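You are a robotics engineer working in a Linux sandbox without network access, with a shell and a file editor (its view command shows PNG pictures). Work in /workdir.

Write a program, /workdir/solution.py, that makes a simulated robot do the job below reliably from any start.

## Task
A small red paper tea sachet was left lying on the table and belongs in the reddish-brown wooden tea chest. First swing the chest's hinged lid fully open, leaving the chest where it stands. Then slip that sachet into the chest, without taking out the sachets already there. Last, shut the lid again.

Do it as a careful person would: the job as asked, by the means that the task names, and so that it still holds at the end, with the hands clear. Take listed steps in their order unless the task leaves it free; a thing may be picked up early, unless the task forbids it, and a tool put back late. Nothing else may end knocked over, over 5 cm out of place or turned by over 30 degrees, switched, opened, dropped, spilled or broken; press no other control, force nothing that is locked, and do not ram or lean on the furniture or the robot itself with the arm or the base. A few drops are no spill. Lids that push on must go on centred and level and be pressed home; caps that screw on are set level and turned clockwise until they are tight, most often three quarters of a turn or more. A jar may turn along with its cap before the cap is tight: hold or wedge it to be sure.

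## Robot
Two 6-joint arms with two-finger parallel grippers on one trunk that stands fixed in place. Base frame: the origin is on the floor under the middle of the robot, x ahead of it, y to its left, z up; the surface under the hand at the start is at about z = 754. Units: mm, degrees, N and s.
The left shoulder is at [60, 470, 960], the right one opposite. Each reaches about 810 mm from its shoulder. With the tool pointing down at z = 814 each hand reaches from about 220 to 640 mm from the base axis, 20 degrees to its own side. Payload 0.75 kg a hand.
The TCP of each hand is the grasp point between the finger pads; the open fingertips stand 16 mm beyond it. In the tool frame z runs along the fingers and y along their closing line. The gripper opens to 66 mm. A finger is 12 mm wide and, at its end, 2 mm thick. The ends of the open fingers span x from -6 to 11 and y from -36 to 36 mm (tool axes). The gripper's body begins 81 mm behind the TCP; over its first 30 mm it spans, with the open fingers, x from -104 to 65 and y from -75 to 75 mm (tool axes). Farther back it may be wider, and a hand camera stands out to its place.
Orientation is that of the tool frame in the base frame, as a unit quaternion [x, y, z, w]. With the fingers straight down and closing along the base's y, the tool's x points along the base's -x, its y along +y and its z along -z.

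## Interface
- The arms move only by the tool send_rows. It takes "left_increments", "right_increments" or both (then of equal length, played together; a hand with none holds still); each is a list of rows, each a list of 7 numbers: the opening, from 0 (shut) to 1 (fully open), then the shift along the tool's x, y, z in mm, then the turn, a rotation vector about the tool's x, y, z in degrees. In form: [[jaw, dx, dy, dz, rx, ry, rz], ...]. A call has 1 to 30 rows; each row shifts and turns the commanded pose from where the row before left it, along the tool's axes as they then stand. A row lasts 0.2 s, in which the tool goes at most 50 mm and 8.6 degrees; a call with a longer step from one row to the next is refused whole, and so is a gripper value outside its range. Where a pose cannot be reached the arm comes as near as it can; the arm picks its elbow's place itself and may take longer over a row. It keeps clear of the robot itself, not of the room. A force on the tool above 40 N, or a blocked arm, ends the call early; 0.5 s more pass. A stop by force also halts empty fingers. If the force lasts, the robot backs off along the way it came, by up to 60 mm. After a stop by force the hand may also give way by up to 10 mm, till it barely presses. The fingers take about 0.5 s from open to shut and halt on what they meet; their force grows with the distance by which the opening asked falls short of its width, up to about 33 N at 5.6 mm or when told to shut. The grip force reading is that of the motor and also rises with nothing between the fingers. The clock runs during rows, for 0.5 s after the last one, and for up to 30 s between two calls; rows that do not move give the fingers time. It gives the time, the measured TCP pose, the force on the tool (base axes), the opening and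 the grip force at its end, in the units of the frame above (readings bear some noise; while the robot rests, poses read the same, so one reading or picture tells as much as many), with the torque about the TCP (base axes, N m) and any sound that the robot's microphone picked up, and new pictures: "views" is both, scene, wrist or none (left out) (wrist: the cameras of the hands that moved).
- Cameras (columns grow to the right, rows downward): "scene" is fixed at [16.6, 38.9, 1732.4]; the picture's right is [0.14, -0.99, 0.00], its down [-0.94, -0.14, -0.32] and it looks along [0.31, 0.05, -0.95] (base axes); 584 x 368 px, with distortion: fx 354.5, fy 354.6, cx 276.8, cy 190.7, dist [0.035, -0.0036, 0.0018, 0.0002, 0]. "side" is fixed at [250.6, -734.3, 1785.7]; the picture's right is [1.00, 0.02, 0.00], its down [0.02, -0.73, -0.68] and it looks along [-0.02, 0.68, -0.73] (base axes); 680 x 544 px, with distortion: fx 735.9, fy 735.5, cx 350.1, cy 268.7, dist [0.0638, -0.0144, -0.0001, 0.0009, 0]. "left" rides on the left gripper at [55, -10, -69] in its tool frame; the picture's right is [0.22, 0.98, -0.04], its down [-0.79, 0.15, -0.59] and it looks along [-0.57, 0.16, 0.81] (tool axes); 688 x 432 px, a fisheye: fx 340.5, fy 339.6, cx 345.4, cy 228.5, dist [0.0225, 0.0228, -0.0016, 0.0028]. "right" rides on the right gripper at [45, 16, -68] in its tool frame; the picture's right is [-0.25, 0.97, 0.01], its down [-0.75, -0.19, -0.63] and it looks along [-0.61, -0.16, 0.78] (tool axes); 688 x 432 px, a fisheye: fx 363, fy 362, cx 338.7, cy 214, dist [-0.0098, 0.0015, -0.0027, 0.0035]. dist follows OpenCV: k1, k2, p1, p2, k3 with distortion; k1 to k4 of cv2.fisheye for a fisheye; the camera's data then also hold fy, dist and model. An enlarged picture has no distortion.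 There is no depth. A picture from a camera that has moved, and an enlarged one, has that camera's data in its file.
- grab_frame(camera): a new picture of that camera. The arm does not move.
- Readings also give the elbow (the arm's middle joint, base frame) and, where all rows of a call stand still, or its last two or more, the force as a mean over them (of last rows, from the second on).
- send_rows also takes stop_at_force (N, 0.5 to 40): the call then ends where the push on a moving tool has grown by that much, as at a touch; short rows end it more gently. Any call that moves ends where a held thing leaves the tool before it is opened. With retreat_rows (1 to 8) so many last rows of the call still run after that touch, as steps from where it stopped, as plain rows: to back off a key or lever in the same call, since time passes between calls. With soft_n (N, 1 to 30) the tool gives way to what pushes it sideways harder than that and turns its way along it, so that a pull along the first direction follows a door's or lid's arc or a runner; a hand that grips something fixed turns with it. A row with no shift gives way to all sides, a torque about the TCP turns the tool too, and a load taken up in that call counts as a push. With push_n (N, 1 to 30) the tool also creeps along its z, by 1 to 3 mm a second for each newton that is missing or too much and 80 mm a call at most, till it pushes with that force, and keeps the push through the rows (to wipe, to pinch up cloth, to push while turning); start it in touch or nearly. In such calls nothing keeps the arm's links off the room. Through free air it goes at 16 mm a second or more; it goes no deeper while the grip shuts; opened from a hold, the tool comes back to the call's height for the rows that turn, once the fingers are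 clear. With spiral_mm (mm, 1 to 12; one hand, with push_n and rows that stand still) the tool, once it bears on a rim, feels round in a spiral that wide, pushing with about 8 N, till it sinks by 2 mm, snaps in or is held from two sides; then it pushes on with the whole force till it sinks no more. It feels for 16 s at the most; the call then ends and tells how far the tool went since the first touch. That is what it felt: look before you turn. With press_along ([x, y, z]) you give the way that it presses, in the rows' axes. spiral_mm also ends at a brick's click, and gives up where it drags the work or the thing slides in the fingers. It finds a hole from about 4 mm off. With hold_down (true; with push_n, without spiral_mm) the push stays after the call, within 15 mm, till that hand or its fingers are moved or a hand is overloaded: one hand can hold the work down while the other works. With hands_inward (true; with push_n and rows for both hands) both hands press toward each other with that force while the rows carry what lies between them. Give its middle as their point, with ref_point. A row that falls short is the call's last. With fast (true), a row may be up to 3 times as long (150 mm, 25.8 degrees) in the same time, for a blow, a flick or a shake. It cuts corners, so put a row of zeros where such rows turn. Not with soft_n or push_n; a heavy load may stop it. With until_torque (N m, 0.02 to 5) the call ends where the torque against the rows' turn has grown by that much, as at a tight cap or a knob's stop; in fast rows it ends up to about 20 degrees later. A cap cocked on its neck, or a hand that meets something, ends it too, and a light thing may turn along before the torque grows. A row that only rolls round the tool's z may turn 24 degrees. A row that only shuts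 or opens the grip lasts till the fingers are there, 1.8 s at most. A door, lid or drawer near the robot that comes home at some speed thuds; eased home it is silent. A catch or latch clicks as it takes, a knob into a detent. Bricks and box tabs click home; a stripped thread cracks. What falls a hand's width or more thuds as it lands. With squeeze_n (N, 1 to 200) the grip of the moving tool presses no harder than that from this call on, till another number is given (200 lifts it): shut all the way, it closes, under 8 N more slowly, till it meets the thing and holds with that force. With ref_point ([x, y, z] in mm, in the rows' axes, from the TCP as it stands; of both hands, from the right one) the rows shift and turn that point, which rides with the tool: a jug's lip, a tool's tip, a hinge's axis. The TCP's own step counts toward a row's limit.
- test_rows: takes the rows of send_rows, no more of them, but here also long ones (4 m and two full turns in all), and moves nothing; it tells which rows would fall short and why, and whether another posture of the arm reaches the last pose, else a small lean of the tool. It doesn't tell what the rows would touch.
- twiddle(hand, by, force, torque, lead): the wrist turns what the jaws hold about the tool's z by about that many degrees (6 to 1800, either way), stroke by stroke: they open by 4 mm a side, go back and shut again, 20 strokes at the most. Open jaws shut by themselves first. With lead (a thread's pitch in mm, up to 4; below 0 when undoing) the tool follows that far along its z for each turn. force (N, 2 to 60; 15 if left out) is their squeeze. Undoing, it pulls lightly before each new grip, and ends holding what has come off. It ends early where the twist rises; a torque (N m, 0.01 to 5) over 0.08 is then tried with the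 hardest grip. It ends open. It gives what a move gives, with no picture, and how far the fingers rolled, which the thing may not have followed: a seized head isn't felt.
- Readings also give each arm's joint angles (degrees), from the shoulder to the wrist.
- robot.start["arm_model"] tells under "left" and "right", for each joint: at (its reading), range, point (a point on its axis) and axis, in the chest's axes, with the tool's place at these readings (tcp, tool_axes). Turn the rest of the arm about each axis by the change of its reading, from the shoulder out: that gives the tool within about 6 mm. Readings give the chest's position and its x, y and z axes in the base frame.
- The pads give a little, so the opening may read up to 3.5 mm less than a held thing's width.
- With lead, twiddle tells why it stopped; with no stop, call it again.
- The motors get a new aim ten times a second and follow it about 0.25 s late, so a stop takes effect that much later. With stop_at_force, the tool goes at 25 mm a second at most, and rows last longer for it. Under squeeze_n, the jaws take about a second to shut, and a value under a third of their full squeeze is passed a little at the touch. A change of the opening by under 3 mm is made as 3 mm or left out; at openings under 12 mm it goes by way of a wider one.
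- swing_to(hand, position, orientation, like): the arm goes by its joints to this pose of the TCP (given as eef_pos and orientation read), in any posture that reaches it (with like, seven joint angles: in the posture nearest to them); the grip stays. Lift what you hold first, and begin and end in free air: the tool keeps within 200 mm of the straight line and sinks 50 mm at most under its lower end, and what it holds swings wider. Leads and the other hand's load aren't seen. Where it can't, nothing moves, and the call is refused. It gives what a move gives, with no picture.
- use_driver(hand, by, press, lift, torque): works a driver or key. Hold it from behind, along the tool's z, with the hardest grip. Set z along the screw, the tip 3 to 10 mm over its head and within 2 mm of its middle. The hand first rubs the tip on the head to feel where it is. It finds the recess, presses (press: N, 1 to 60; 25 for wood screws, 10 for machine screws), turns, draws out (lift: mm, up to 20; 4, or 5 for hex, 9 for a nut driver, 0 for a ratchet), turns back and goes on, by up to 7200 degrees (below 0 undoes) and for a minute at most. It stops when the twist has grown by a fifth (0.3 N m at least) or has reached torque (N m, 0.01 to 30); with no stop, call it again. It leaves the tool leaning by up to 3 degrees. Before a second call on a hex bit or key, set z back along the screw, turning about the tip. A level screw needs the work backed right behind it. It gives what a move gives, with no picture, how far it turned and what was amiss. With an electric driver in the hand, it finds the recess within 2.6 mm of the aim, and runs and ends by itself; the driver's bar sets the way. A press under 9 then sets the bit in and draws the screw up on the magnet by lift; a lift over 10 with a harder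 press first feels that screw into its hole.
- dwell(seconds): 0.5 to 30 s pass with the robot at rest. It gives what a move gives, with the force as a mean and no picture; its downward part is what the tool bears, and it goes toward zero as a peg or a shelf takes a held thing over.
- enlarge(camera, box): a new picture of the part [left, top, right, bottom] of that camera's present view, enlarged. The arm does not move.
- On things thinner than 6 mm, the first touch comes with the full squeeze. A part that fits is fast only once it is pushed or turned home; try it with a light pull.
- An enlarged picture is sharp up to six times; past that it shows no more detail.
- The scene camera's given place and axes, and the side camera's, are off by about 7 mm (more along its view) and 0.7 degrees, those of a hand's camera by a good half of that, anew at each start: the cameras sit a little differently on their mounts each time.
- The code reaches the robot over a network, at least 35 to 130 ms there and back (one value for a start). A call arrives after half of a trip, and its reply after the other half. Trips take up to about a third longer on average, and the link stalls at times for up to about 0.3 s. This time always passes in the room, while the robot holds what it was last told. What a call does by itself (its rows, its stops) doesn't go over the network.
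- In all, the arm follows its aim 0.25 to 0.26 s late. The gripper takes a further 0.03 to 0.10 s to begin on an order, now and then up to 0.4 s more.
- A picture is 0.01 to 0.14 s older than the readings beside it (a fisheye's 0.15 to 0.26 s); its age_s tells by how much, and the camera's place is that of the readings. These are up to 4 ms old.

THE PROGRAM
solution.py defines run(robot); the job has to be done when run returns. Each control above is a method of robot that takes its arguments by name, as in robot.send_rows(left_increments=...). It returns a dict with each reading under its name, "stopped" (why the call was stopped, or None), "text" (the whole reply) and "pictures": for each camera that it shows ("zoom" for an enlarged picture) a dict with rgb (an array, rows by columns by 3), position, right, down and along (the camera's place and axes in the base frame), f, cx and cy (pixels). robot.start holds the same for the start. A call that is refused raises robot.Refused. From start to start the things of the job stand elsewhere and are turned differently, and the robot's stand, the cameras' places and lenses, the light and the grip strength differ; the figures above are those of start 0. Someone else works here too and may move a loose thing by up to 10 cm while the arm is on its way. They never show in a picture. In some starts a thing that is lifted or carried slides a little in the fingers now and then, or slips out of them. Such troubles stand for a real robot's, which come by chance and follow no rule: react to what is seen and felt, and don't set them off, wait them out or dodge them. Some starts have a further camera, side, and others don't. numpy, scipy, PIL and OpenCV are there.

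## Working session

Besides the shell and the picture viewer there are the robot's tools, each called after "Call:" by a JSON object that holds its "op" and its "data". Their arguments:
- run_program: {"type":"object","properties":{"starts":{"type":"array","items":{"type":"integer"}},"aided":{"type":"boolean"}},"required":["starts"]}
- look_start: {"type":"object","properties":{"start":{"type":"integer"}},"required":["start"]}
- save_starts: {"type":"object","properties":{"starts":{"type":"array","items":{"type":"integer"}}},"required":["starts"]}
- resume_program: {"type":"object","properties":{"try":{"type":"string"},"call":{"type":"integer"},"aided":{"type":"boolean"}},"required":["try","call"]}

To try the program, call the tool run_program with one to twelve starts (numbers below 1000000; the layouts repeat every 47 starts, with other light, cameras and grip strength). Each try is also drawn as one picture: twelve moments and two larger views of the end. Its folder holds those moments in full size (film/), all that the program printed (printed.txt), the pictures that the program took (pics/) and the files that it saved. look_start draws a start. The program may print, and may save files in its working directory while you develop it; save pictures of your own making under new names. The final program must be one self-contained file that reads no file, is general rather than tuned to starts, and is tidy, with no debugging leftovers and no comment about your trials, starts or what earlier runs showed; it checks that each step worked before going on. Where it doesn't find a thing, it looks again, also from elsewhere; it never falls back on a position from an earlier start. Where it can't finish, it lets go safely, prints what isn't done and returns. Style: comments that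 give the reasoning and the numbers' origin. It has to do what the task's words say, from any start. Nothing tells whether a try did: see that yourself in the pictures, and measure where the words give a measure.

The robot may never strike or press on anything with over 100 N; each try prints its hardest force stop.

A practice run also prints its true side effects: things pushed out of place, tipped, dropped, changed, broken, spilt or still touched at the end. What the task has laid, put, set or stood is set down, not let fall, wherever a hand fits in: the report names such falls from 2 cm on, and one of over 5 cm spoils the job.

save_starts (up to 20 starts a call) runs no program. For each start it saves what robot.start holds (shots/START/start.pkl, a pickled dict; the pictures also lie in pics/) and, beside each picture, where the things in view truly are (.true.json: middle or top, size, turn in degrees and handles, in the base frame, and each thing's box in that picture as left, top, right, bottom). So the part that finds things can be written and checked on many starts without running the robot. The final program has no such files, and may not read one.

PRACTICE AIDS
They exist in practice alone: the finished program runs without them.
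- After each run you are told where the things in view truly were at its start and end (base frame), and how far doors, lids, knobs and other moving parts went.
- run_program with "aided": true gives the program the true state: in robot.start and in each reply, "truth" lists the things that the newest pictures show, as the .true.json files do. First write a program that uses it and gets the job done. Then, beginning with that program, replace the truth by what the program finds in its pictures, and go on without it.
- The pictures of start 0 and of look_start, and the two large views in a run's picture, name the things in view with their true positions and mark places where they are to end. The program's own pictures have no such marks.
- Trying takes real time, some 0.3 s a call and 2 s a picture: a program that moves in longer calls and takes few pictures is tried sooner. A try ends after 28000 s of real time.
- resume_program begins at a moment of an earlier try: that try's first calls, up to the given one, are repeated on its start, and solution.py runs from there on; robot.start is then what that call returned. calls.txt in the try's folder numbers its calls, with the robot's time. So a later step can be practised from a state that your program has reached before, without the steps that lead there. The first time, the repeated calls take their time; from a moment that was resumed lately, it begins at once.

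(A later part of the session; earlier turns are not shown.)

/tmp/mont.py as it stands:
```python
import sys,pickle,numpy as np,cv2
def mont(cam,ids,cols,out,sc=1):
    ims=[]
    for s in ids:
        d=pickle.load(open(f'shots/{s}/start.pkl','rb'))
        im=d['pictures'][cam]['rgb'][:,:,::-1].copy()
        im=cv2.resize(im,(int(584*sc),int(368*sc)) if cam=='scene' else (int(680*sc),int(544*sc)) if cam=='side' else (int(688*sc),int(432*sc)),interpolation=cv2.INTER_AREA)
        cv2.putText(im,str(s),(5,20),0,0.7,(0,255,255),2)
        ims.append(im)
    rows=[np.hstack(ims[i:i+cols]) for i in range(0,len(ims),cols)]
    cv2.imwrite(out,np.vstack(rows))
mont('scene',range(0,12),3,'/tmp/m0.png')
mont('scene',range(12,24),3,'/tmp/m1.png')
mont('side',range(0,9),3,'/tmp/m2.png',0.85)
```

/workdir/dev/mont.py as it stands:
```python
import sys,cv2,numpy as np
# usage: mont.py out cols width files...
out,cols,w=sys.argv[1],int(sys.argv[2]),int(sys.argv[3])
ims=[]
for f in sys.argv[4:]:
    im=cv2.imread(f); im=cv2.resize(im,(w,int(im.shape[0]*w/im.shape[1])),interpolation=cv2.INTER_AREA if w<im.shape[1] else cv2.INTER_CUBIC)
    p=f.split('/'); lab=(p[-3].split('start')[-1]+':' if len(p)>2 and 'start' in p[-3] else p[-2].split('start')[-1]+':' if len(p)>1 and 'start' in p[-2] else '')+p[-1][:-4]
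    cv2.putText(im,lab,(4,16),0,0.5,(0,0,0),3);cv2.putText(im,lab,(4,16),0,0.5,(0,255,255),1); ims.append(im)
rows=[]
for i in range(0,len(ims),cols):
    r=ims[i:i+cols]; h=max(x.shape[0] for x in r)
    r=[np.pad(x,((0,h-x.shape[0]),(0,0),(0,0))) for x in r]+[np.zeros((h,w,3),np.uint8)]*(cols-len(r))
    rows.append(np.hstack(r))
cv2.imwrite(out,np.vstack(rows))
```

```bash
cd /workdir && sed -n '10,100p' runs/025_start56/log.txt | grep -v -E "camera|^   \[fit|swing" | sed -E 's/ sachet .*//; s/ +/ /g' | cut -c1-150 | head -62; python3 dev/mont.py /tmp/m.png 2 688 runs/025_start56/fit0[3-6]_chest.jpg
```

```text
 sight chest [ 8.6 -8.6 6.5] [0.6 2.2 2.9] angle 16.17 share 0.89
 survey 16.17 [ 0.4 0.1 0.1 1.1 0.7 -2.4 15. -6.4 9.7] [ 0.6 -0.2 0.4] [0.3 0.8 0.6]
 TRUTH chest moved [0. 0. 0. 0.] lid 15.4
plan turn_by_knob left 5.48 (-45, 20)
 move l 16.2 [473. 69.1 924.6] err [-0.8 1.1 -3.9] [-0.7 0.1 0.2] F [13.6, -14.7, -4.5] op 45.1 q [ 46. 22. 100. -21. 14. 102.]
 sight chest [-1.6 -0.8 -4.8] [-0.4 -1.2 0.4] angle 15.12 share 0.87
 move l 18.9 [503.9 41.7 878.7] err [ 1. 2.7 -1.7] [-0.1 0.1 -0.1] F [-13.5, 11.5, 2.8] op 45.1 q [ 44. 32. 92. -12. 11. 91.]
 sight chest [ 2.1 -0.4 4.3] [-0.9 0.7 -0.8] angle 16.31 share 0.85
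 move l 21.5 [517.4 27.7 866.1] err [ 0.9 0.9 -0.9] [-0.2 0. -0.2] F [-11.1, 14.7, 2.8] op 45.1 q [ 45. 37. 87. -19. 11. 100.]
 sight chest [-10.6 0. 11.5] [ 1.3 -1.3 1.3] angle 17.7 share 0.88
 knob miss [-9. 3.2 11.5]
 TRUTH chest moved [0. 0. 0. 0.] lid 15.4
 move l 23.9 [506.6 41.8 886.3] err [ 0.1 0.8 -4.5] [-0.5 0.2 0.2] F [13.0, -14.6, -7.9] op 45.1 q [44. 35. 88. -9. 14. 90.]
 move l 25.1 [519.1 29.8 869.2] err [-0.9 -1.1 -2.4] [-0.5 0.2 0.4] F [-15.1, 13.8, 4.3] op 45.1 q [ 44. 40. 83. -10. 14. 91.]
 sight chest [-10.3 0.5 -0.4] [0.6 1. 1.2] angle 17.7 share 0.9
 knob miss [-10.8 -4.5 3.9]
 TRUTH chest moved [10. 4. 0. 1.8] lid 15.4
 move l 27.5 [506.6 41.8 886.3] err [-2.7 0.6 -3.5] [-0.5 0.1 0.1] F [13.1, -13.8, -6.3] op 45.1 q [ 44. 36. 86. -12. 15. 95.]
 move l 28.7 [520.9 31.8 870.8] err [-4.1 -1.1 0.2] [-0.5 0.7 0.5] F [-17.9, 13.0, 3.5] op 45.1 q [44. 40. 80. -9. 16. 91.]
 sight chest [-7.4 1.6 0.4] [0.1 1.6 0.9] angle 17.52 share 0.87
 knob miss [-6.5 -2.1 8.4]
 TRUTH chest moved [17. 8. 0. 3.6] lid 15.2
 grip 32.7 0 {'squeeze_n': 25} 12.9 22.1
 gripped 12.43
 move l 35.3 [572.1 42.4 943.8] err [-4.8 -3.1 -7.5] [-0.7 0.5 0.7] F [-27.3, 23.0, -5.8] op 12.0 q [ 43. 56. 32. -14. 66. 104.]
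 grip 36.7 45 {} 44.8 0.1
STOP stopped in row 2 (left hand): the force on the tool passed its limit at 40 N (the readings are from after the stop); the commanded pose is now th
SETBACK stopped in row 2 (left hand): the force on the tool passed its limit at 40 N (the readings are from after the stop); the commanded pose is now
 move l 39.5 [ 528.2 54.1 1027.3] err [1.8 2.7 4.7] [ 0.8 -0.3 0.1] F [22.2, -20.0, 4.1] op 45.1 q [ 44. 41. 41. -15. 70. 104.]
 move l 40.3 [ 516. 71. 1040.] err [ 1.5 -0.9 5.6] [ 1. -0.1 -0.1] F [22.8, -21.0, 7.6] op 45.1 q [ 44. 35. 50. -16. 66. 105.]
chest scene [636.7 53.4 750. ] 22.69 1.03 38.68 0.78
 TRUTH chest moved [36. 20. 0. 9.1] lid 39.7
 move l 47.5 [482.8 40.8 942.5] err [-1.4 -0.6 -3.3] [-0.1 -0. -0. ] F [-16.6, 19.4, -2.8] op 66.1 q [ 50. 40. 56. -15. 68. 49.]
 sight chest [-0.8 -1.3 -5.2] [0.1 0.3 0.3] angle 39.66 share 0.8
 survey 39.66 [ 0.5 0.1 0.6 0.7 0.4 -2.7 13.1 -7.7 11.5] [-0.6 -0.7 -3.8] [-0.1 0.1 0.1]
 TRUTH chest moved [36. 20. 0. 9.1] lid 39.7
plan hold_chest right 9.04 (-45, 12, 30, 55)
 move r 55.4 [ 623. -139. 892.3] err [ 1.2 0.1 -4.1] [-0.1 0.5 0.1] F [-13.6, -7.8, 4.7] op 45.1 q [ 25. 40. 81. 72. 24. -87.]
 sight chest [-13.8 -7.6 -4.4] [1.2 1.7 3.6] angle 40.67 share 0.77
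plan hold_chest right 6.03 (-45, 12, 30, 55)
 move r 59.2 [ 652.8 -100. 832.9] err [ 0.7 -1.2 -5.4] [-0.4 0.5 -0.3] F [-17.4, -8.9, 6.0] op 45.1 q [ 27. 58. 59. 66. 25. -84.]
 sight chest [-1.3 -0.7 -2.1] [ 0. -0.3 0.1] angle 40.63 share 0.66
 grip 63.3 0 {'squeeze_n': 20} 0.0 17.6
 move r 64.9 [ 650.4 -103.1 795.2] err [ 4.7 3.5 14.9] [ 0.2 -1.6 -0.1] F [8.7, 2.9, 11.7] op 0.0 q [ 27. 60. 58. 74. 24. -92.]
 held [ 4.7 3.5 14.9] [8.7, 2.9, 11.7]
 TRUTH chest moved [36. 20. 0. 9.1] lid 39.7
plan push_open left 11.62 (20, -30, 70)
 move l 67.4 [525.6 62.2 882.9] err [-0.9 0.7 -4.7] [-0. 0.5 0.2] F [2.3, -2.7, 5.3] op 2.2 q [ 52. 38. 87. -77. 36. 106.]
 move l 71.1 [663.7 94.4 941.3] err [-3.3 -4.2 -6.2] [0.3 0.6 0.6] F [-17.8, 11.6, 2.9] op 0.0 q [ 40. 46. 65. -79. 30. 94.]
 move l 72.5 [594.8 84. 945.4] err [-0.5 1.6 -4.9] [-0. 0.1 0.3] F [16.6, -14.5, -5.5] op 0.0 q [ 45. 37. 79. -77. 33. 97.]
 to 78
 move l 74.6 [482.8 40.8 942.5] err [-0.9 0.2 -2.5] [-0.1 0.2 0.2] F [-17.5, 20.3, -3.7] op 65.8 q [ 50. 40. 56. -15. 69. 49.]
 sight chest [2.6 1.9 5.6] [ 0.8 1.3 -0.3] angle 77.67 share 0.82
 survey 77.67 [ 0.5 0. 0.7 0.9 0.4 -2.8 14.3 -7.7 12.1] [1.8 1.2 1.5] [ 0.6 1.3 -0.2]
 TRUTH chest moved [36. 20. 0. 9.1] lid 76.6
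 move l 80.7 [586.7 90.7 960.6] err [ 0.3 -1.9 -4.5] [ 0.3 0.6 -0.2] F [2.1, -2.4, 5.8] op 0.0 q [ 45. 34. 81. -78. 34. 98.]
 move l 83.3 [705.7 112.4 942. ] err [-3.5 -6.8 -4.6] [0.9 0.5 0.3] F [-22.7, 11.7, 5.2] op 0.0 q [ 36. 51. 58. -85. 26. 97.]
 move l 84.7 [630.8 100.5 958.2] err [ 0.7 1.6 -4.7] [-0.2 0.3 0.3] F [17.8, -13.7, -5.4] op 0.0 q [ 41. 39. 76. -85. 31. 102.]
 to 94.33
 move l 87.0 [ 464.5 58.8 1025.2] err [-0. 2.2 -1.3] [-0.2 0.2 0.1] F [-15.6, 18.5, -8.5] op 65.8 q [ 48. 29. 58. -10. 74. 30.]
 sight chest [2.8 1.6 5.8] [ 0.9 0.9 -0.7] angle 93.4 share 0.82
 survey 92.0 [ 0.5 0.1 0.7 1. 0.4 -2.7 15.2 -7.2 13.1] [1.6 1. 1.4] [ 0.6 0.8 -0.6]
```

View /tmp/m.png

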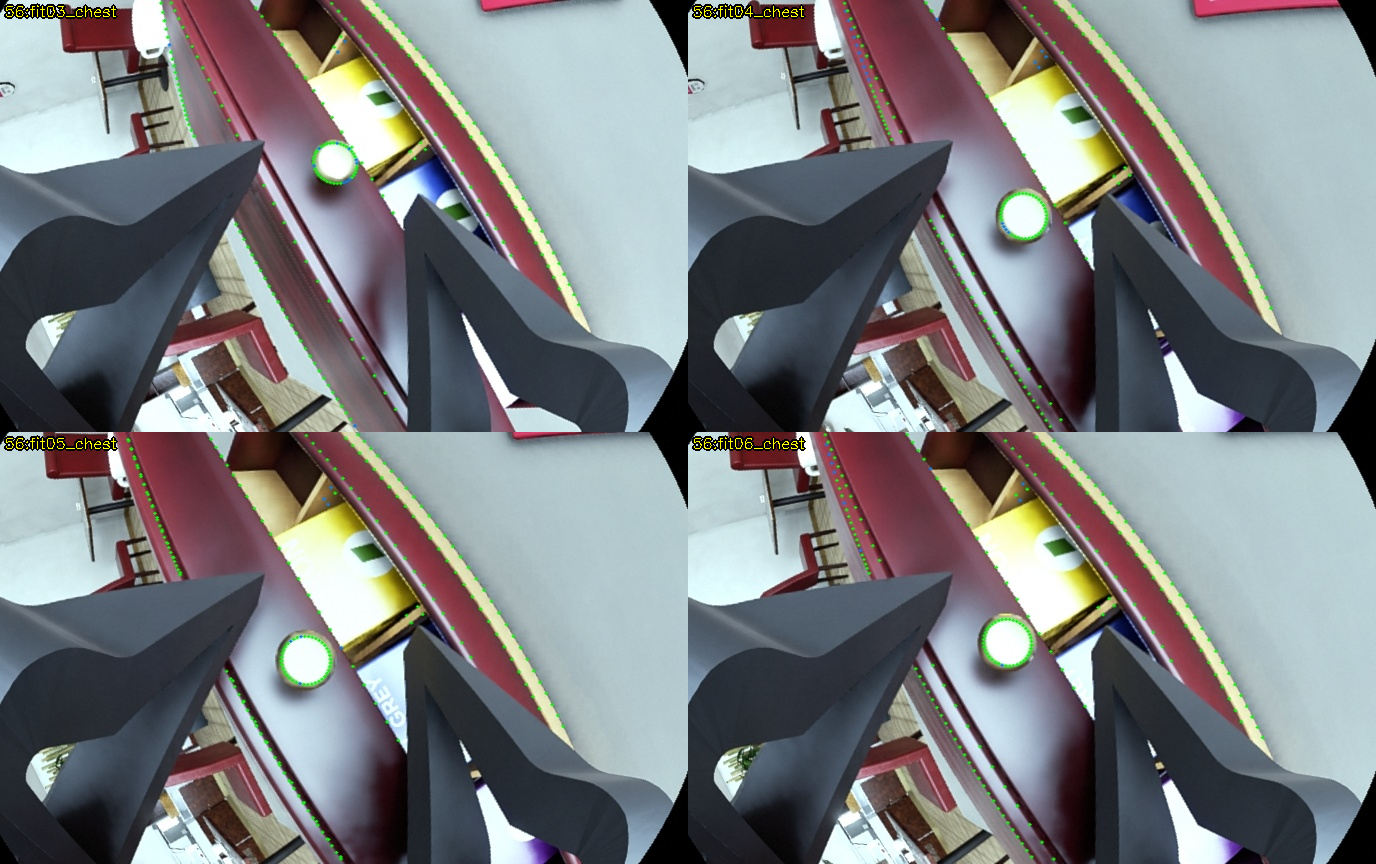

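```bash
cd /workdir && ls && wc -l src/*.py && grep -n "def \|^class " src/e_job.py src/d_arm.py
```

```text
dev
old
pics
runs
shots
solution.py
src
start0
  139 src/a_geom.py
  123 src/b_fit.py
  270 src/c_models.py
  303 src/d_arm.py
  649 src/e_job.py
 1484 total
src/e_job.py:8:class Workplace:
src/e_job.py:11:    def __init__(self, robot):
src/e_job.py:19:    def best_plan(self, arms, choices, room, cost):
src/e_job.py:23:        def worth(plan):
src/e_job.py:29:    def best_way(self, arm, choices, way, cost, opening):
src/e_job.py:35:    def views(self):
src/e_job.py:48:    def enlarged(self, camera, view, points):
src/e_job.py:57:    def find_chest(self):
src/e_job.py:77:    def locate(self, arm, doubt=CLOSELY, angles=None, along=None):
src/e_job.py:94:class Lid:
src/e_job.py:101:    def __init__(self, place):
src/e_job.py:106:    def is_open(self):
src/e_job.py:110:    def is_shut(self):
src/e_job.py:114:    def survey(self, low, high):
src/e_job.py:119:        def way(back, turn, pitch):
src/e_job.py:133:    def turn_by_knob(self, goal):
src/e_job.py:138:        def pinch(angle, roll, pitch):
src/e_job.py:146:        def way(*choice):
src/e_job.py:149:        def plan(arm):
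src/e_job.py:192:    def hold_chest(self):
src/e_job.py:196:        def way(x, beyond, turn, pitch):
src/e_job.py:204:        def cost(x, beyond, turn, pitch):
src/e_job.py:207:        def plan():
src/e_job.py:221:    def let_chest_go(self):
src/e_job.py:231:    def steadied(self):
src/e_job.py:238:    def touching(self, angle, outside, depth, y, R):
src/e_job.py:250:    def push_open(self):
src/e_job.py:256:        def touch(angle, y, turn, pitch):
src/e_job.py:261:        def way(*choice):
src/e_job.py:287:    def push_shut(self):
src/e_job.py:292:        def touch(angle, y, turn, pitch):
src/e_job.py:295:        def way(*choice):
src/e_job.py:300:        def cost(y, turn, pitch):       # beside the knob, and not slanting across it
src/e_job.py:310:    def open(self):
src/e_job.py:320:    def shut(self):
src/e_job.py:333:def astride(sachet, flip, lean, side, roll, push, slide=0):
src/e_job.py:342:def above_table(T):
src/e_job.py:347:def carrying(A, B, long_way):
src/e_job.py:357:class Stowing:
src/e_job.py:364:    def __init__(self, place):
src/e_job.py:370:    def is_done(self):
src/e_job.py:384:    def find(self):
src/e_job.py:398:    def bare_table(self, sachet, view):
src/e_job.py:415:    def room(self, arm, poses, opening):
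src/e_job.py:420:    def in_slot(self, held, slope):
src/e_job.py:430:    def plan_pick(self, sachet):
src/e_job.py:433:        def room_at_slot(arm, lean):
src/e_job.py:437:        def room(arm, *choice):
src/e_job.py:446:    def come_down(arm, sachet, hover, T, jaw):
src/e_job.py:463:    def slide(self, sachet, bare):
src/e_job.py:469:        def cost(course):
src/e_job.py:476:        def room_after(*shift):
src/e_job.py:490:            def way(yaw, pitch):
src/e_job.py:509:    def pick(self, sachet, arm, choice):
src/e_job.py:513:        def hand(*stage):
src/e_job.py:530:    def take_up(self):
src/e_job.py:545:    def put_in(self, arm):
src/e_job.py:549:        def in_front(y, turn):
src/e_job.py:552:        def way(slope, long_way, aside, turn):
src/e_job.py:560:        def cost(slope, long_way, aside, turn):
src/e_job.py:588:    def stow(self):
src/e_job.py:591:    def put_back(self):
src/e_job.py:603:def withdraw(place):
src/e_job.py:619:def achieve(place, name, act, is_done, tries=6):
src/e_job.py:636:def run(robot):
src/d_arm.py:4:class Setback(Exception):
src/d_arm.py:8:def downward(yaw, pitch=0.0):
src/d_arm.py:13:def placing(R, tool_point, place):
src/d_arm.py:18:def drawn_back(T, distance):
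src/d_arm.py:22:class Arm:
src/d_arm.py:30:    def __init__(self, robot, name):
src/d_arm.py:45:    def opening(self):
src/d_arm.py:49:    def joints(self):
src/d_arm.py:52:    def read(self):
src/d_arm.py:56:    def tool(self):
src/d_arm.py:60:    def joints_for(self, T, near=None):
src/d_arm.py:65:    def learn(self, T):
src/d_arm.py:78:    def holds(self):
src/d_arm.py:87:    def forward(self, q):
src/d_arm.py:94:    def wrist(self, T):
src/d_arm.py:97:    def posture(self, T, near=None):
src/d_arm.py:111:    def ease(self, T, opening=JAWS, near=None):
src/d_arm.py:120:    def ease_along(self, poses, opening):
src/d_arm.py:133:    def aloft(self, T):
src/d_arm.py:143:    def _leading(self, q):
src/d_arm.py:152:    def _send(self, rows, strict=True, **options):
src/d_arm.py:168:    def move(self, *targets, step=25, jaw=None, strict=True):
src/d_arm.py:183:    def grip(self, opening, **options):
src/d_arm.py:188:    def swing(self, T):
src/d_arm.py:201:    def approach(self, first, *rest, jaw):
src/d_arm.py:207:    def park(self):
src/d_arm.py:216:    def look(self):
src/d_arm.py:231:    def mask(self, view, held=None):
src/d_arm.py:244:    def sight_chest(self, view, chest, angles, shift, turn):
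src/d_arm.py:258:                def model(x):
src/d_arm.py:269:    def sight_sachet(self, view, sachet, shift, turn):
src/d_arm.py:279:    def check_held(self):
src/d_arm.py:291:        def moved(x):
src/d_arm.py:294:        def model(x):
```

```bash
cd /workdir && cat src/e_job.py | head -420
```

```text
from d_arm import *  #SRC
# ------------------------------------------------------------- the workplace

# How far off a hand may be, in mm and degrees: after a long way, and just after a look.
ROUGHLY, CLOSELY = (14, 3), (5, 1.5)


class Workplace:
    """The arms, what is known of the chest, and the looking and planning that all steps share."""

    def __init__(self, robot):
        self.robot = robot
        self.arms = Arm(robot, "left"), Arm(robot, "right")
        self.chest = None
        self.overview = None    # the picture in which the chest was last found
        self.setbacks = 0       # in the present step
        self.random = np.random.default_rng(0)

    def best_plan(self, arms, choices, room, cost):
        """Of all arms and choices, the one that best weighs room against cost: (room, arm, choice).
        A lack of room outweighs any cost; more than 15 mm or degrees of it gains nothing. After
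        a setback chance has a say, so that a plan that failed is not simply repeated."""
        def worth(plan):
            return (10 * min(plan[0], 0) + min(plan[0], 6) + min(plan[0], 15) / 3
                    - cost(*plan[2]) + self.setbacks * self.random.random())

        return max(((room(arm, *choice), arm, choice) for choice in choices for arm in arms), key=worth)

    def best_way(self, arm, choices, way, cost, opening):
        """The choice for one arm, where `way` gives the poses that each choice has to reach."""
        plan = self.best_plan([arm], choices, lambda arm, *c: arm.ease_along(way(*c), opening), cost)
        'survey' in way.__qualname__ or log('plan', way.__qualname__.split('.')[1], arm.name, plan[0], plan[2])  #DBG
        return plan[2]

    def views(self):
        """Pictures to search in: the fixed cameras', then the hands' from high over the table."""
        for arm in self.arms:
            arm.park()
        for camera in ("scene", "side"):
            if camera in self.robot.start["pictures"]:
                yield camera, View(self.robot.grab_frame(camera=camera)["pictures"][camera])
        for y, arm in product((100, 250, 400), self.arms):
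            arm.swing(pose(downward(-90 * arm.side), (330, y * arm.side, TABLE_Z + 300)))
            view = arm.look()
            arm.park()
            yield arm.name, view

    def enlarged(self, camera, view, points):
        """The part of a fixed camera's view that holds the points. A hand's is close enough as it is."""
        if view.fisheye:
            return view
        pixels = np.clip(view.project(points), 0, view.size)
        middle, half = (pixels.max(0) + pixels.min(0)) / 2, np.maximum(np.ptp(pixels, axis=0) / 2 + 15, 50)
        box = np.r_[np.maximum(middle - half, 0), np.minimum(middle + half, view.size)]
        return View(self.robot.enlarge(camera=camera, box=box.astype(int).tolist())["pictures"]["zoom"])

    def find_chest(self):
        """Looks where it was last seen, then wherever something is like it. The chest bears out
        0.6 to 0.9 of the model's edges, other things less."""
        known = [self.chest] if self.chest else []
        for camera, view in self.views():
            likely = red_rectangles(view, level_grid((500, 0, TABLE_Z + 60), 600, 5), (175, 315), 0.14, 3)
            best = least = 0.55 if known else 0.62
            for guess in known + [Chest(shifted(T, -60 * UP), 1.0, 0) for T in likely]:
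                corners = guess.world(list(product((-90, 120), (-165, 165), (0, 200))))
                overview = self.enlarged(camera, view, corners)
                chest, share = fit_chest(overview, guess)
                log('chest', camera, chest.T[:3, 3], chest.yaw, chest.scale, chest.angle, share); tell(self)  #DBG
                if share > best:
                    best, self.chest, self.overview = share, chest, overview
                if share > 0.7:
                    break
            if best > least:
                return
        raise Setback("the chest was not found")

    def locate(self, arm, doubt=CLOSELY, angles=None, along=None):
        """Learns from the hand camera where the hand is against the chest, and the lid's angle.
        With `along`, the hand's place is corrected only in that direction."""
        if angles is None:
            angles = [Chest.OPEN if self.chest.angle > Chest.OPEN - 1.5 else self.chest.angle]
        T, angle, share = arm.sight_chest(arm.look(), self.chest, angles, *doubt)
        log('  sight chest', T[:3, 3] - arm.tool()[:3, 3], to_rotvec(arm.tool()[:3, :3].T @ T[:3, :3]), 'angle', angle, 'share', share)  #DBG
        if share < 0.5:
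            raise Setback("the hand camera does not show the chest where it was")
        if along is not None:
            T = shifted(arm.tool(), nudge(arm.tool(), T)[:3] @ along * along)
        arm.learn(T)
        self.chest.angle = np.clip(angle, 0, Chest.OPEN)


# ------------------------------------------------------------------- the lid

class Lid:
    """Opening and shutting. The left hand works the lid, the right one steadies the chest."""

    # The hinge is about as stiff as the chest's grip on the table. Past this angle the force on
    # the lid is mostly level and would slide the chest, so there the other hand holds it down.
    HALF_OPEN = 45

    def __init__(self, place):
        self.place = place
        self.arm, self.helper = place.arms
        self.surveyed = None    # the angle that the hand camera last measured

    def is_open(self):
        # The scene camera reads a raised lid to within 2 degrees.
        return self.place.chest.angle > Chest.OPEN - 4

    def is_shut(self):
        # From above, a lid that is ajar looks much like a shut one. The hand camera sees the gap.
        return self.place.chest.angle < 20 and self.surveyed < 1.5

    def survey(self, low, high):
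        """Looks from where both base and lid are in view, which tells the angle to a degree. It is
        sought between low and high. An upright lid's lean shows only from above its top."""
        place, arm, chest = self.place, self.arm, self.place.chest

        def way(back, turn, pitch):
            spot = (-back - 10, -1.5 * turn, 250) if high > 85 else (-back, -1.5 * turn, 170)
            return [placing(downward(chest.yaw + turn, pitch), TIP, chest.world(spot))]

        choice = place.best_way(arm, product((115, 140), range(-45, 46, 15), (20, 30)), way,
                                lambda back, turn, pitch: abs(turn) / 15 + pitch / 10 - back / 25, JAWS)
        arm.approach(*way(*choice), jaw=JAWS)
        low, high = np.clip((low, high), 0, Chest.OPEN)
        place.locate(arm, ROUGHLY, np.linspace(low, high, int(high - low) // 6 + 2))
        if self.surveyed is None:   # the fixed camera's error is the same for both arms
            self.helper.estimate[6:] = arm.estimate[6:]
        self.surveyed = chest.angle
        log(' survey', chest.angle, arm.estimate, arm.errors[1] - arm.estimate[6:], to_rotvec(arm.errors[2])); tell(place)  #DBG

    def turn_by_knob(self, goal):
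        """Pinches the knob, which then pivots between the pads, and leads it along its arc."""
        place, chest = self.place, self.place.chest
        start, lifting = chest.angle, goal > chest.angle

        def pinch(angle, roll, pitch):
            # The knob's middle stands 12 mm off the lid. It is taken as deep between the fingers
            # as leaves their nearer corner 3 mm clear of the wood.
            (x, corner), slant = (1.3, 2.8) if lifting else (4, -4.4), np.radians(pitch + start)
            depth = min((9 - corner * np.cos(slant)) / np.sin(slant), 11.5)
            R = chest.T[:3, :3] @ rot("y", angle) @ rot("x", roll) @ downward(0, pitch + angle)
            return placing(R, (x, 0, TIP[2] - depth), chest.knob(angle))

        def way(*choice):
            return drawn_back(pinch(start, *choice), 85), pinch(start, *choice), pinch(goal, *choice)

        def plan(arm):
            pitches = (30, 40, 20, 50) if lifting else (75, 65, 85, 55)
            return place.best_plan([arm], product(range(-60, 61, 15), pitches),
                                   lambda arm, *choice: arm.ease_along(way(*choice), 45),
                                   lambda roll, pitch: abs(roll) / 15 + pitches.index(pitch) / 2)

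        room, arm, choice = plan(self.arm)
        if room < 1 and self.helper.parked:     # a far chest that faces the other shoulder
            room, arm, choice = max((room, arm, choice), plan(self.helper), key=lambda p: p[0])
        log('plan', 'turn_by_knob', arm.name, room, choice)  #DBG
        if arm is self.helper:
            self.arm.park()
        arm.approach(way(*choice)[0], jaw=45)
        place.locate(arm, (8, 2) if arm is self.arm else ROUGHLY)   # the lid's ends are still in view
        run_up = drawn_back(pinch(chest.angle, *choice), 25)
        arm.move(run_up)
        trim = run_up[:3, 3] - arm.tool()[:3, 3]    # by how much the arm falls short on this way
        place.locate(arm)
        for attempt in range(3):
            target = pinch(chest.angle, *choice)
            if attempt:     # the joints stick on short moves, so each attempt takes a run-up
                arm.move(drawn_back(target, 25))
            arm.move(shifted(target, trim), step=10)
            trim += target[:3, 3] - arm.tool()[:3, 3]
            place.locate(arm)
            miss = (inverse(arm.tool()) @ pinch(chest.angle, *choice))[:3, 3]
            log(' knob miss', miss); tell(place)  #DBG
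            if np.all(np.abs(miss) < np.add((4, 6, 5), attempt)):   # there the pads are 16 mm wide
                break
        arm.grip(0, squeeze_n=25)
        log(' gripped', arm.opening / chest.scale)  #DBG
        if arm.opening < 5:
            raise Setback("the fingers missed the knob")
        with suppress(Setback):     # should the knob slip out, the survey tells how far it got
            # The lead of 5 mm makes up for the arm's sag under the lid.
            arm.move(*[shifted(pinch(angle, *choice), 5 * lifting * UP)
                       for angle in np.linspace(chest.angle, goal, 10)])
        arm.grip(45)
        arm.move(drawn_back(arm.tool(), 30))
        if arm is self.helper:
            arm.park()
        self.survey(*sorted((start, goal)))

    def hold_chest(self):
        """The helper lays its shut fingers across the rim of the side wall and presses down."""
        place, arm, chest = self.place, self.helper, self.place.chest

        def way(x, beyond, turn, pitch):
            # The soft arm presses with some 15 N when sent 7 mm too deep. That is surer than
            # push_n, whose force reading holds as much friction.
            T = placing(downward(chest.yaw - turn * arm.side, pitch), (8.4 + beyond / 5, 0, TIP[2] - beyond),
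                        chest.world((x, 144 * arm.side, 45)))
            pressing = shifted(T, 7 * (T[:3, 0] - UP))
            return shifted(drawn_back(T, 60), 50 * UP), shifted(T, 25 * UP), T, pressing

        def cost(x, beyond, turn, pitch):
            return -x / 8 - beyond + abs(turn - 70) / 15 + abs(pitch - 55) / 10

        def plan():
            choices = product((-45, -58, -68), (12, 6, 0), range(30, 101, 10), (45, 55, 60, 65))
            return way(*place.best_way(arm, choices, way, cost, 0))

        far = plan()[0]
        arm.approach(shifted(drawn_back(far, 70), 40 * UP), far, jaw=45)
        place.locate(arm, ROUGHLY)
        _, near, touching, pressing = plan()    # anew, now that the hand's error is known
        arm.move(near, strict=False)
        place.locate(arm)
        arm.grip(0, squeeze_n=20)
        arm.move(touching, pressing, step=8, strict=False)
        log(' held', arm.tool()[:3, 3] - pressing[:3, 3], arm.reply['right_wrist_force']); tell(place)  #DBG

    def let_chest_go(self):
        """Lifts the fingers off the rim before drawing them back, lest they drag the chest."""
        arm = self.helper
        if not arm.parked:
            T = arm.tool()
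            arm.move(shifted(T, 25 * (UP - T[:3, 0])), shifted(drawn_back(T, 130), 100 * UP), strict=False)
            arm.park()
            log(' let go'); tell(self.place)  #DBG

    @contextmanager
    def steadied(self):
        try:
            self.hold_chest()
            yield
        finally:
            self.let_chest_go()

    def touching(self, angle, outside, depth, y, R):
        """The pose in which the shut fingers, `depth` past the lid's front edge, touch the lid."""
        chest = self.place.chest
        fingers = np.concatenate([finger_outline(0, side, np.arange(80.0)) for side in (-1, 1)])
        on_lid = (fingers - TIP) @ R.T @ chest.T[:3, :3] @ rot("y", angle) / chest.scale
        along, across = on_lid[:, 0] + depth, on_lid[:, 2]
        if outside:
            z = 36 - across[along > 0].min()
        else:       # the rim of the lid's front wall or its ceiling, whichever comes first
            z = min(-across[abs(along - 3) < 3].max(initial=-99), 30 - across[along > 0].max())
        return placing(R, TIP, chest.world(apply(chest.lid(angle), (depth - 155, y, z))))

    def push_open(self):
        """Pushes the half-open lid from inside. The first push ends well short of the stop and
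        shows how far the lid trails the hand, so that the second does not shove the chest."""
        arm, chest = self.arm, self.place.chest
        start = chest.angle

        def touch(angle, y, turn, pitch):
            R = downward(chest.yaw + turn, np.interp(angle, (self.HALF_OPEN, Chest.OPEN), (55, pitch)))
            depth = np.interp(angle, (self.HALF_OPEN, 70), (30, 22))
            return self.touching(angle, False, depth, y * arm.side, R)

        def way(*choice):
            poses = [touch(angle, *choice) for angle in (start - 10, 70, 100)]
            return drawn_back(poses[0], 60), *poses

        # Pushing on the helper's half of the lid turns the chest less.
        choices = product(range(-40, 81, 30), range(-60, 61, 15), (25, 40, 55, 70))
        choice = self.place.best_way(arm, choices, way,
                                     lambda y, turn, pitch: y / 20 + abs(turn) / 30 + pitch / 20, 0)
        goal, errors = 78 if start < 70 else Chest.OPEN, arm.errors
        for _ in range(4):
            before = chest.angle
            arm.errors = errors     # the pushes must be alike for the lag to carry over
            poses = [touch(angle, *choice) for angle in np.r_[np.arange(before - 10, goal, 4), goal]]
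            arm.move(drawn_back(poses[0], 60), jaw=0)
            arm.move(*poses)
            arm.move(touch(goal - 15, *choice), drawn_back(touch(goal - 15, *choice), 40))
            log(' to', goal)  #DBG
            self.survey(before, goal)
            stuck = chest.angle < before + 1
            if chest.angle > Chest.OPEN - (5 if stuck else 0.5):
                return
            if stuck:
                break
            goal += min(Chest.OPEN + 2 - chest.angle, 24 if goal < Chest.OPEN else 2.5)
        raise Setback("the lid did not go fully open")

    def push_shut(self):
        """Eases the half-open lid down from above, and on by 4 degrees to press it home."""
        arm, chest = self.arm, self.place.chest
        start = chest.angle

        def touch(angle, y, turn, pitch):
            return self.touching(angle, True, 32, y, downward(chest.yaw + turn, pitch))

        def way(*choice):
            poses = [touch(angle, *choice) for angle in (start + 8, start / 2, -4)]
            over = shifted(poses[0], 45 * UP)
            return shifted(over, -80 * chest.T[:3, 0]), over, *poses

        def cost(y, turn, pitch):       # beside the knob, and not slanting across it
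            return 9 * (y * turn > 0) + abs(turn) / 30 + pitch / 10

        choices = product((-30, 30), range(-60, 61, 15), (35, 45, 55, 65))
        choice = self.place.best_way(arm, choices, way, cost, 0)
        angles = np.r_[np.arange(start + 8, 8, -4), np.arange(6.5, -5, -1.5)]
        arm.move(*way(*choice)[:2], *[touch(angle, *choice) for angle in angles], jaw=0)
        arm.move(shifted(arm.tool(), 40 * UP))
        self.survey(0, start)

    def open(self):
        chest = self.place.chest
        self.survey(chest.angle - 18, chest.angle + 18)
        if chest.angle < self.HALF_OPEN - 8:
            self.turn_by_knob(self.HALF_OPEN + 2)
        if chest.angle < self.HALF_OPEN - 8:
            raise Setback("the lid did not come up with the knob")
        with self.steadied():
            self.push_open()

    def shut(self):
        chest = self.place.chest
        self.survey(chest.angle - 18, chest.angle + 18)
        if chest.angle > self.HALF_OPEN + 15:
            with self.steadied():
                self.turn_by_knob(self.HALF_OPEN)
        if chest.angle > self.HALF_OPEN + 15:
            raise Setback("the lid did not come down with the knob")
        self.push_shut()


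# ---------------------------------------------------------------- the sachet

def astride(sachet, flip, lean, side, roll, push, slide=0):
    """The open hand across the sachet's width with one fingertip on the table, `push` mm past
    that side's edge, and the other raised by the roll. It stands `slide` mm off the middle."""
    corner = 5 * np.sign(lean)      # of the fingertip, which is lowest when the hand leans
    T = placing(rot("x", -roll * side) @ downward(0, lean), TIP + (corner, side * JAWS / 2, 0),
                np.array([slide - corner, side * (sachet.half[1] - push), -sachet.half[2]]))
    return sachet.T @ pose(rot("z", flip)) @ T


def above_table(T):
    """Room under the hand, less 15 mm for things that lie on the table."""
    return apply(T, hand_outline(JAWS))[:, 2].min() - TABLE_Z - 15


def carrying(A, B, long_way):
    """Poses from A to B that turn about the upright and tilt only late. The long way round
    serves where the short one would run the wrist into its stop."""
    yaw = wrap(heading(B[:3, 1]) - heading(A[:3, 1]))
    yaw -= 360 * np.sign(yaw) * long_way
    tilt = to_rotvec(rot("z", -yaw) @ B[:3, :3] @ A[:3, :3].T)
    return [pose(rot("z", yaw * k) @ from_rotvec(tilt * k * k) @ A[:3, :3], A[:3, 3] * (1 - k) + B[:3, 3] * k)
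            for k in np.linspace(0.1, 1, 10)]


class Stowing:
    """Taking the sachet off the table and standing it in a free compartment."""

    SLOPES = (58, 51, 65, 44, 72)   # at which it may be stood, best first: the others lean at 58
    SQUEEZE = 8                     # N: ample for a few grams, and too little to crumple it
    BARE = 48                       # of table round its middle: half its width, a nudge, a finger

    def __init__(self, place):
        self.place = place
        self.before = None      # the compartments' colours as the lid was opened
        self.slot = None        # y of the compartment that is to take the sachet
        self.picked_at = None   # the tool's pose where the sachet was taken up

    def is_done(self):
        """Whether one of the eight compartments has changed colour against the others, by 0.5 in
        the logarithm. The first look tells where there is room: bare wood is dark, most in blue."""
        chest, view = self.place.chest, self.place.overview
        patches = [chest.world(level_grid((x, y, 33), 12, 2)) for x in (-33, 30) for y in Chest.SLOTS]
        colours = np.log([sample(view.rgb, view.project(patch)).mean((0, 1)) + 10 for patch in patches])
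        log(' slots', np.exp(colours.max(1)))  #DBG
        if self.picked_at is None:
            self.before = colours
            self.slot = Chest.SLOTS[np.argmin((colours[:4] + (0, 0, 0.4)).max(1))]
        change = colours - self.before
        log(' stowed', (10 * np.linalg.norm(change - np.median(change, 0), axis=1)).round())  #DBG
        return np.linalg.norm(change - np.median(change, 0), axis=1).max() > 0.5

    def find(self):
        """The sachet, and the picture that shows it."""
        place, chest = self.place, self.place.chest
        grid = level_grid((450, 0, TABLE_Z + 2.5), 500, 3)
        for camera, view in place.views():
            hidden = chest.hides(grid, view.pose[:3, 3], 3)
            for T in red_rectangles(view, grid, Sachet.SIZE[:2] * chest.scale, 0.8, 5, hidden):
                guess = Sachet(T, chest.scale)
                sachet, share = fit_sachet(place.enlarged(camera, view, guess.corners()), guess)
                log('sachet', camera, sachet.centre, sachet.yaw, 'w', sachet.scale * 60, chest.scale * 60, share)  #DBG
                if share > 0.78:
                    return sachet, view
        raise Setback("the sachet was not found")

    def bare_table(self, sachet, view):
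        """A function from points to their distance from the table's edge and from other things.
        The chest and the robot's plate are left out, since their shapes are known anyway."""
        grid, eye = level_grid(sachet.centre, 360, 3), view.pose[:3, 3]
        # The sachet and its shadow, up to 18 mm wide, may cover part of the table's edge,
        # which is therefore drawn through from what shows on either side.
        covered = box_distance(apply(inverse(sachet.T), grid), -sachet.half, sachet.half) < 18
        seen = sharp_edges(view, grid) & ~(covered | self.place.chest.hides(grid, eye, 15)
                                           | behind(grid, eye, [PLATFORM], 20))
        near = (seen & (np.linalg.norm(grid - sachet.centre, axis=2) < 200)).astype(np.uint8)
        lines, through = cv2.HoughLinesP(near, 1, np.pi / 180, 25, minLineLength=55, maxLineGap=45), 0 * near
        if lines is not None:
            cv2.polylines(through, lines.reshape(-1, 2, 2), False, 1)
        bounds = cKDTree(grid[np.where(covered, through > 0, seen) | ~view.shows(view.project(grid))])
        show_table(view, grid, np.where(covered, through > 0, seen))  #DBG
        return lambda points: bounds.query(points)[0]

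    def room(self, arm, poses, opening):
        """The least room that the arm has at the poses, with the chest in the way too."""
        chest, hand = self.place.chest, hand_outline(opening)
        return min(min(arm.ease(T, opening), chest.distance(apply(T, hand)).min()) for T in poses)

    def in_slot(self, held, slope):
```

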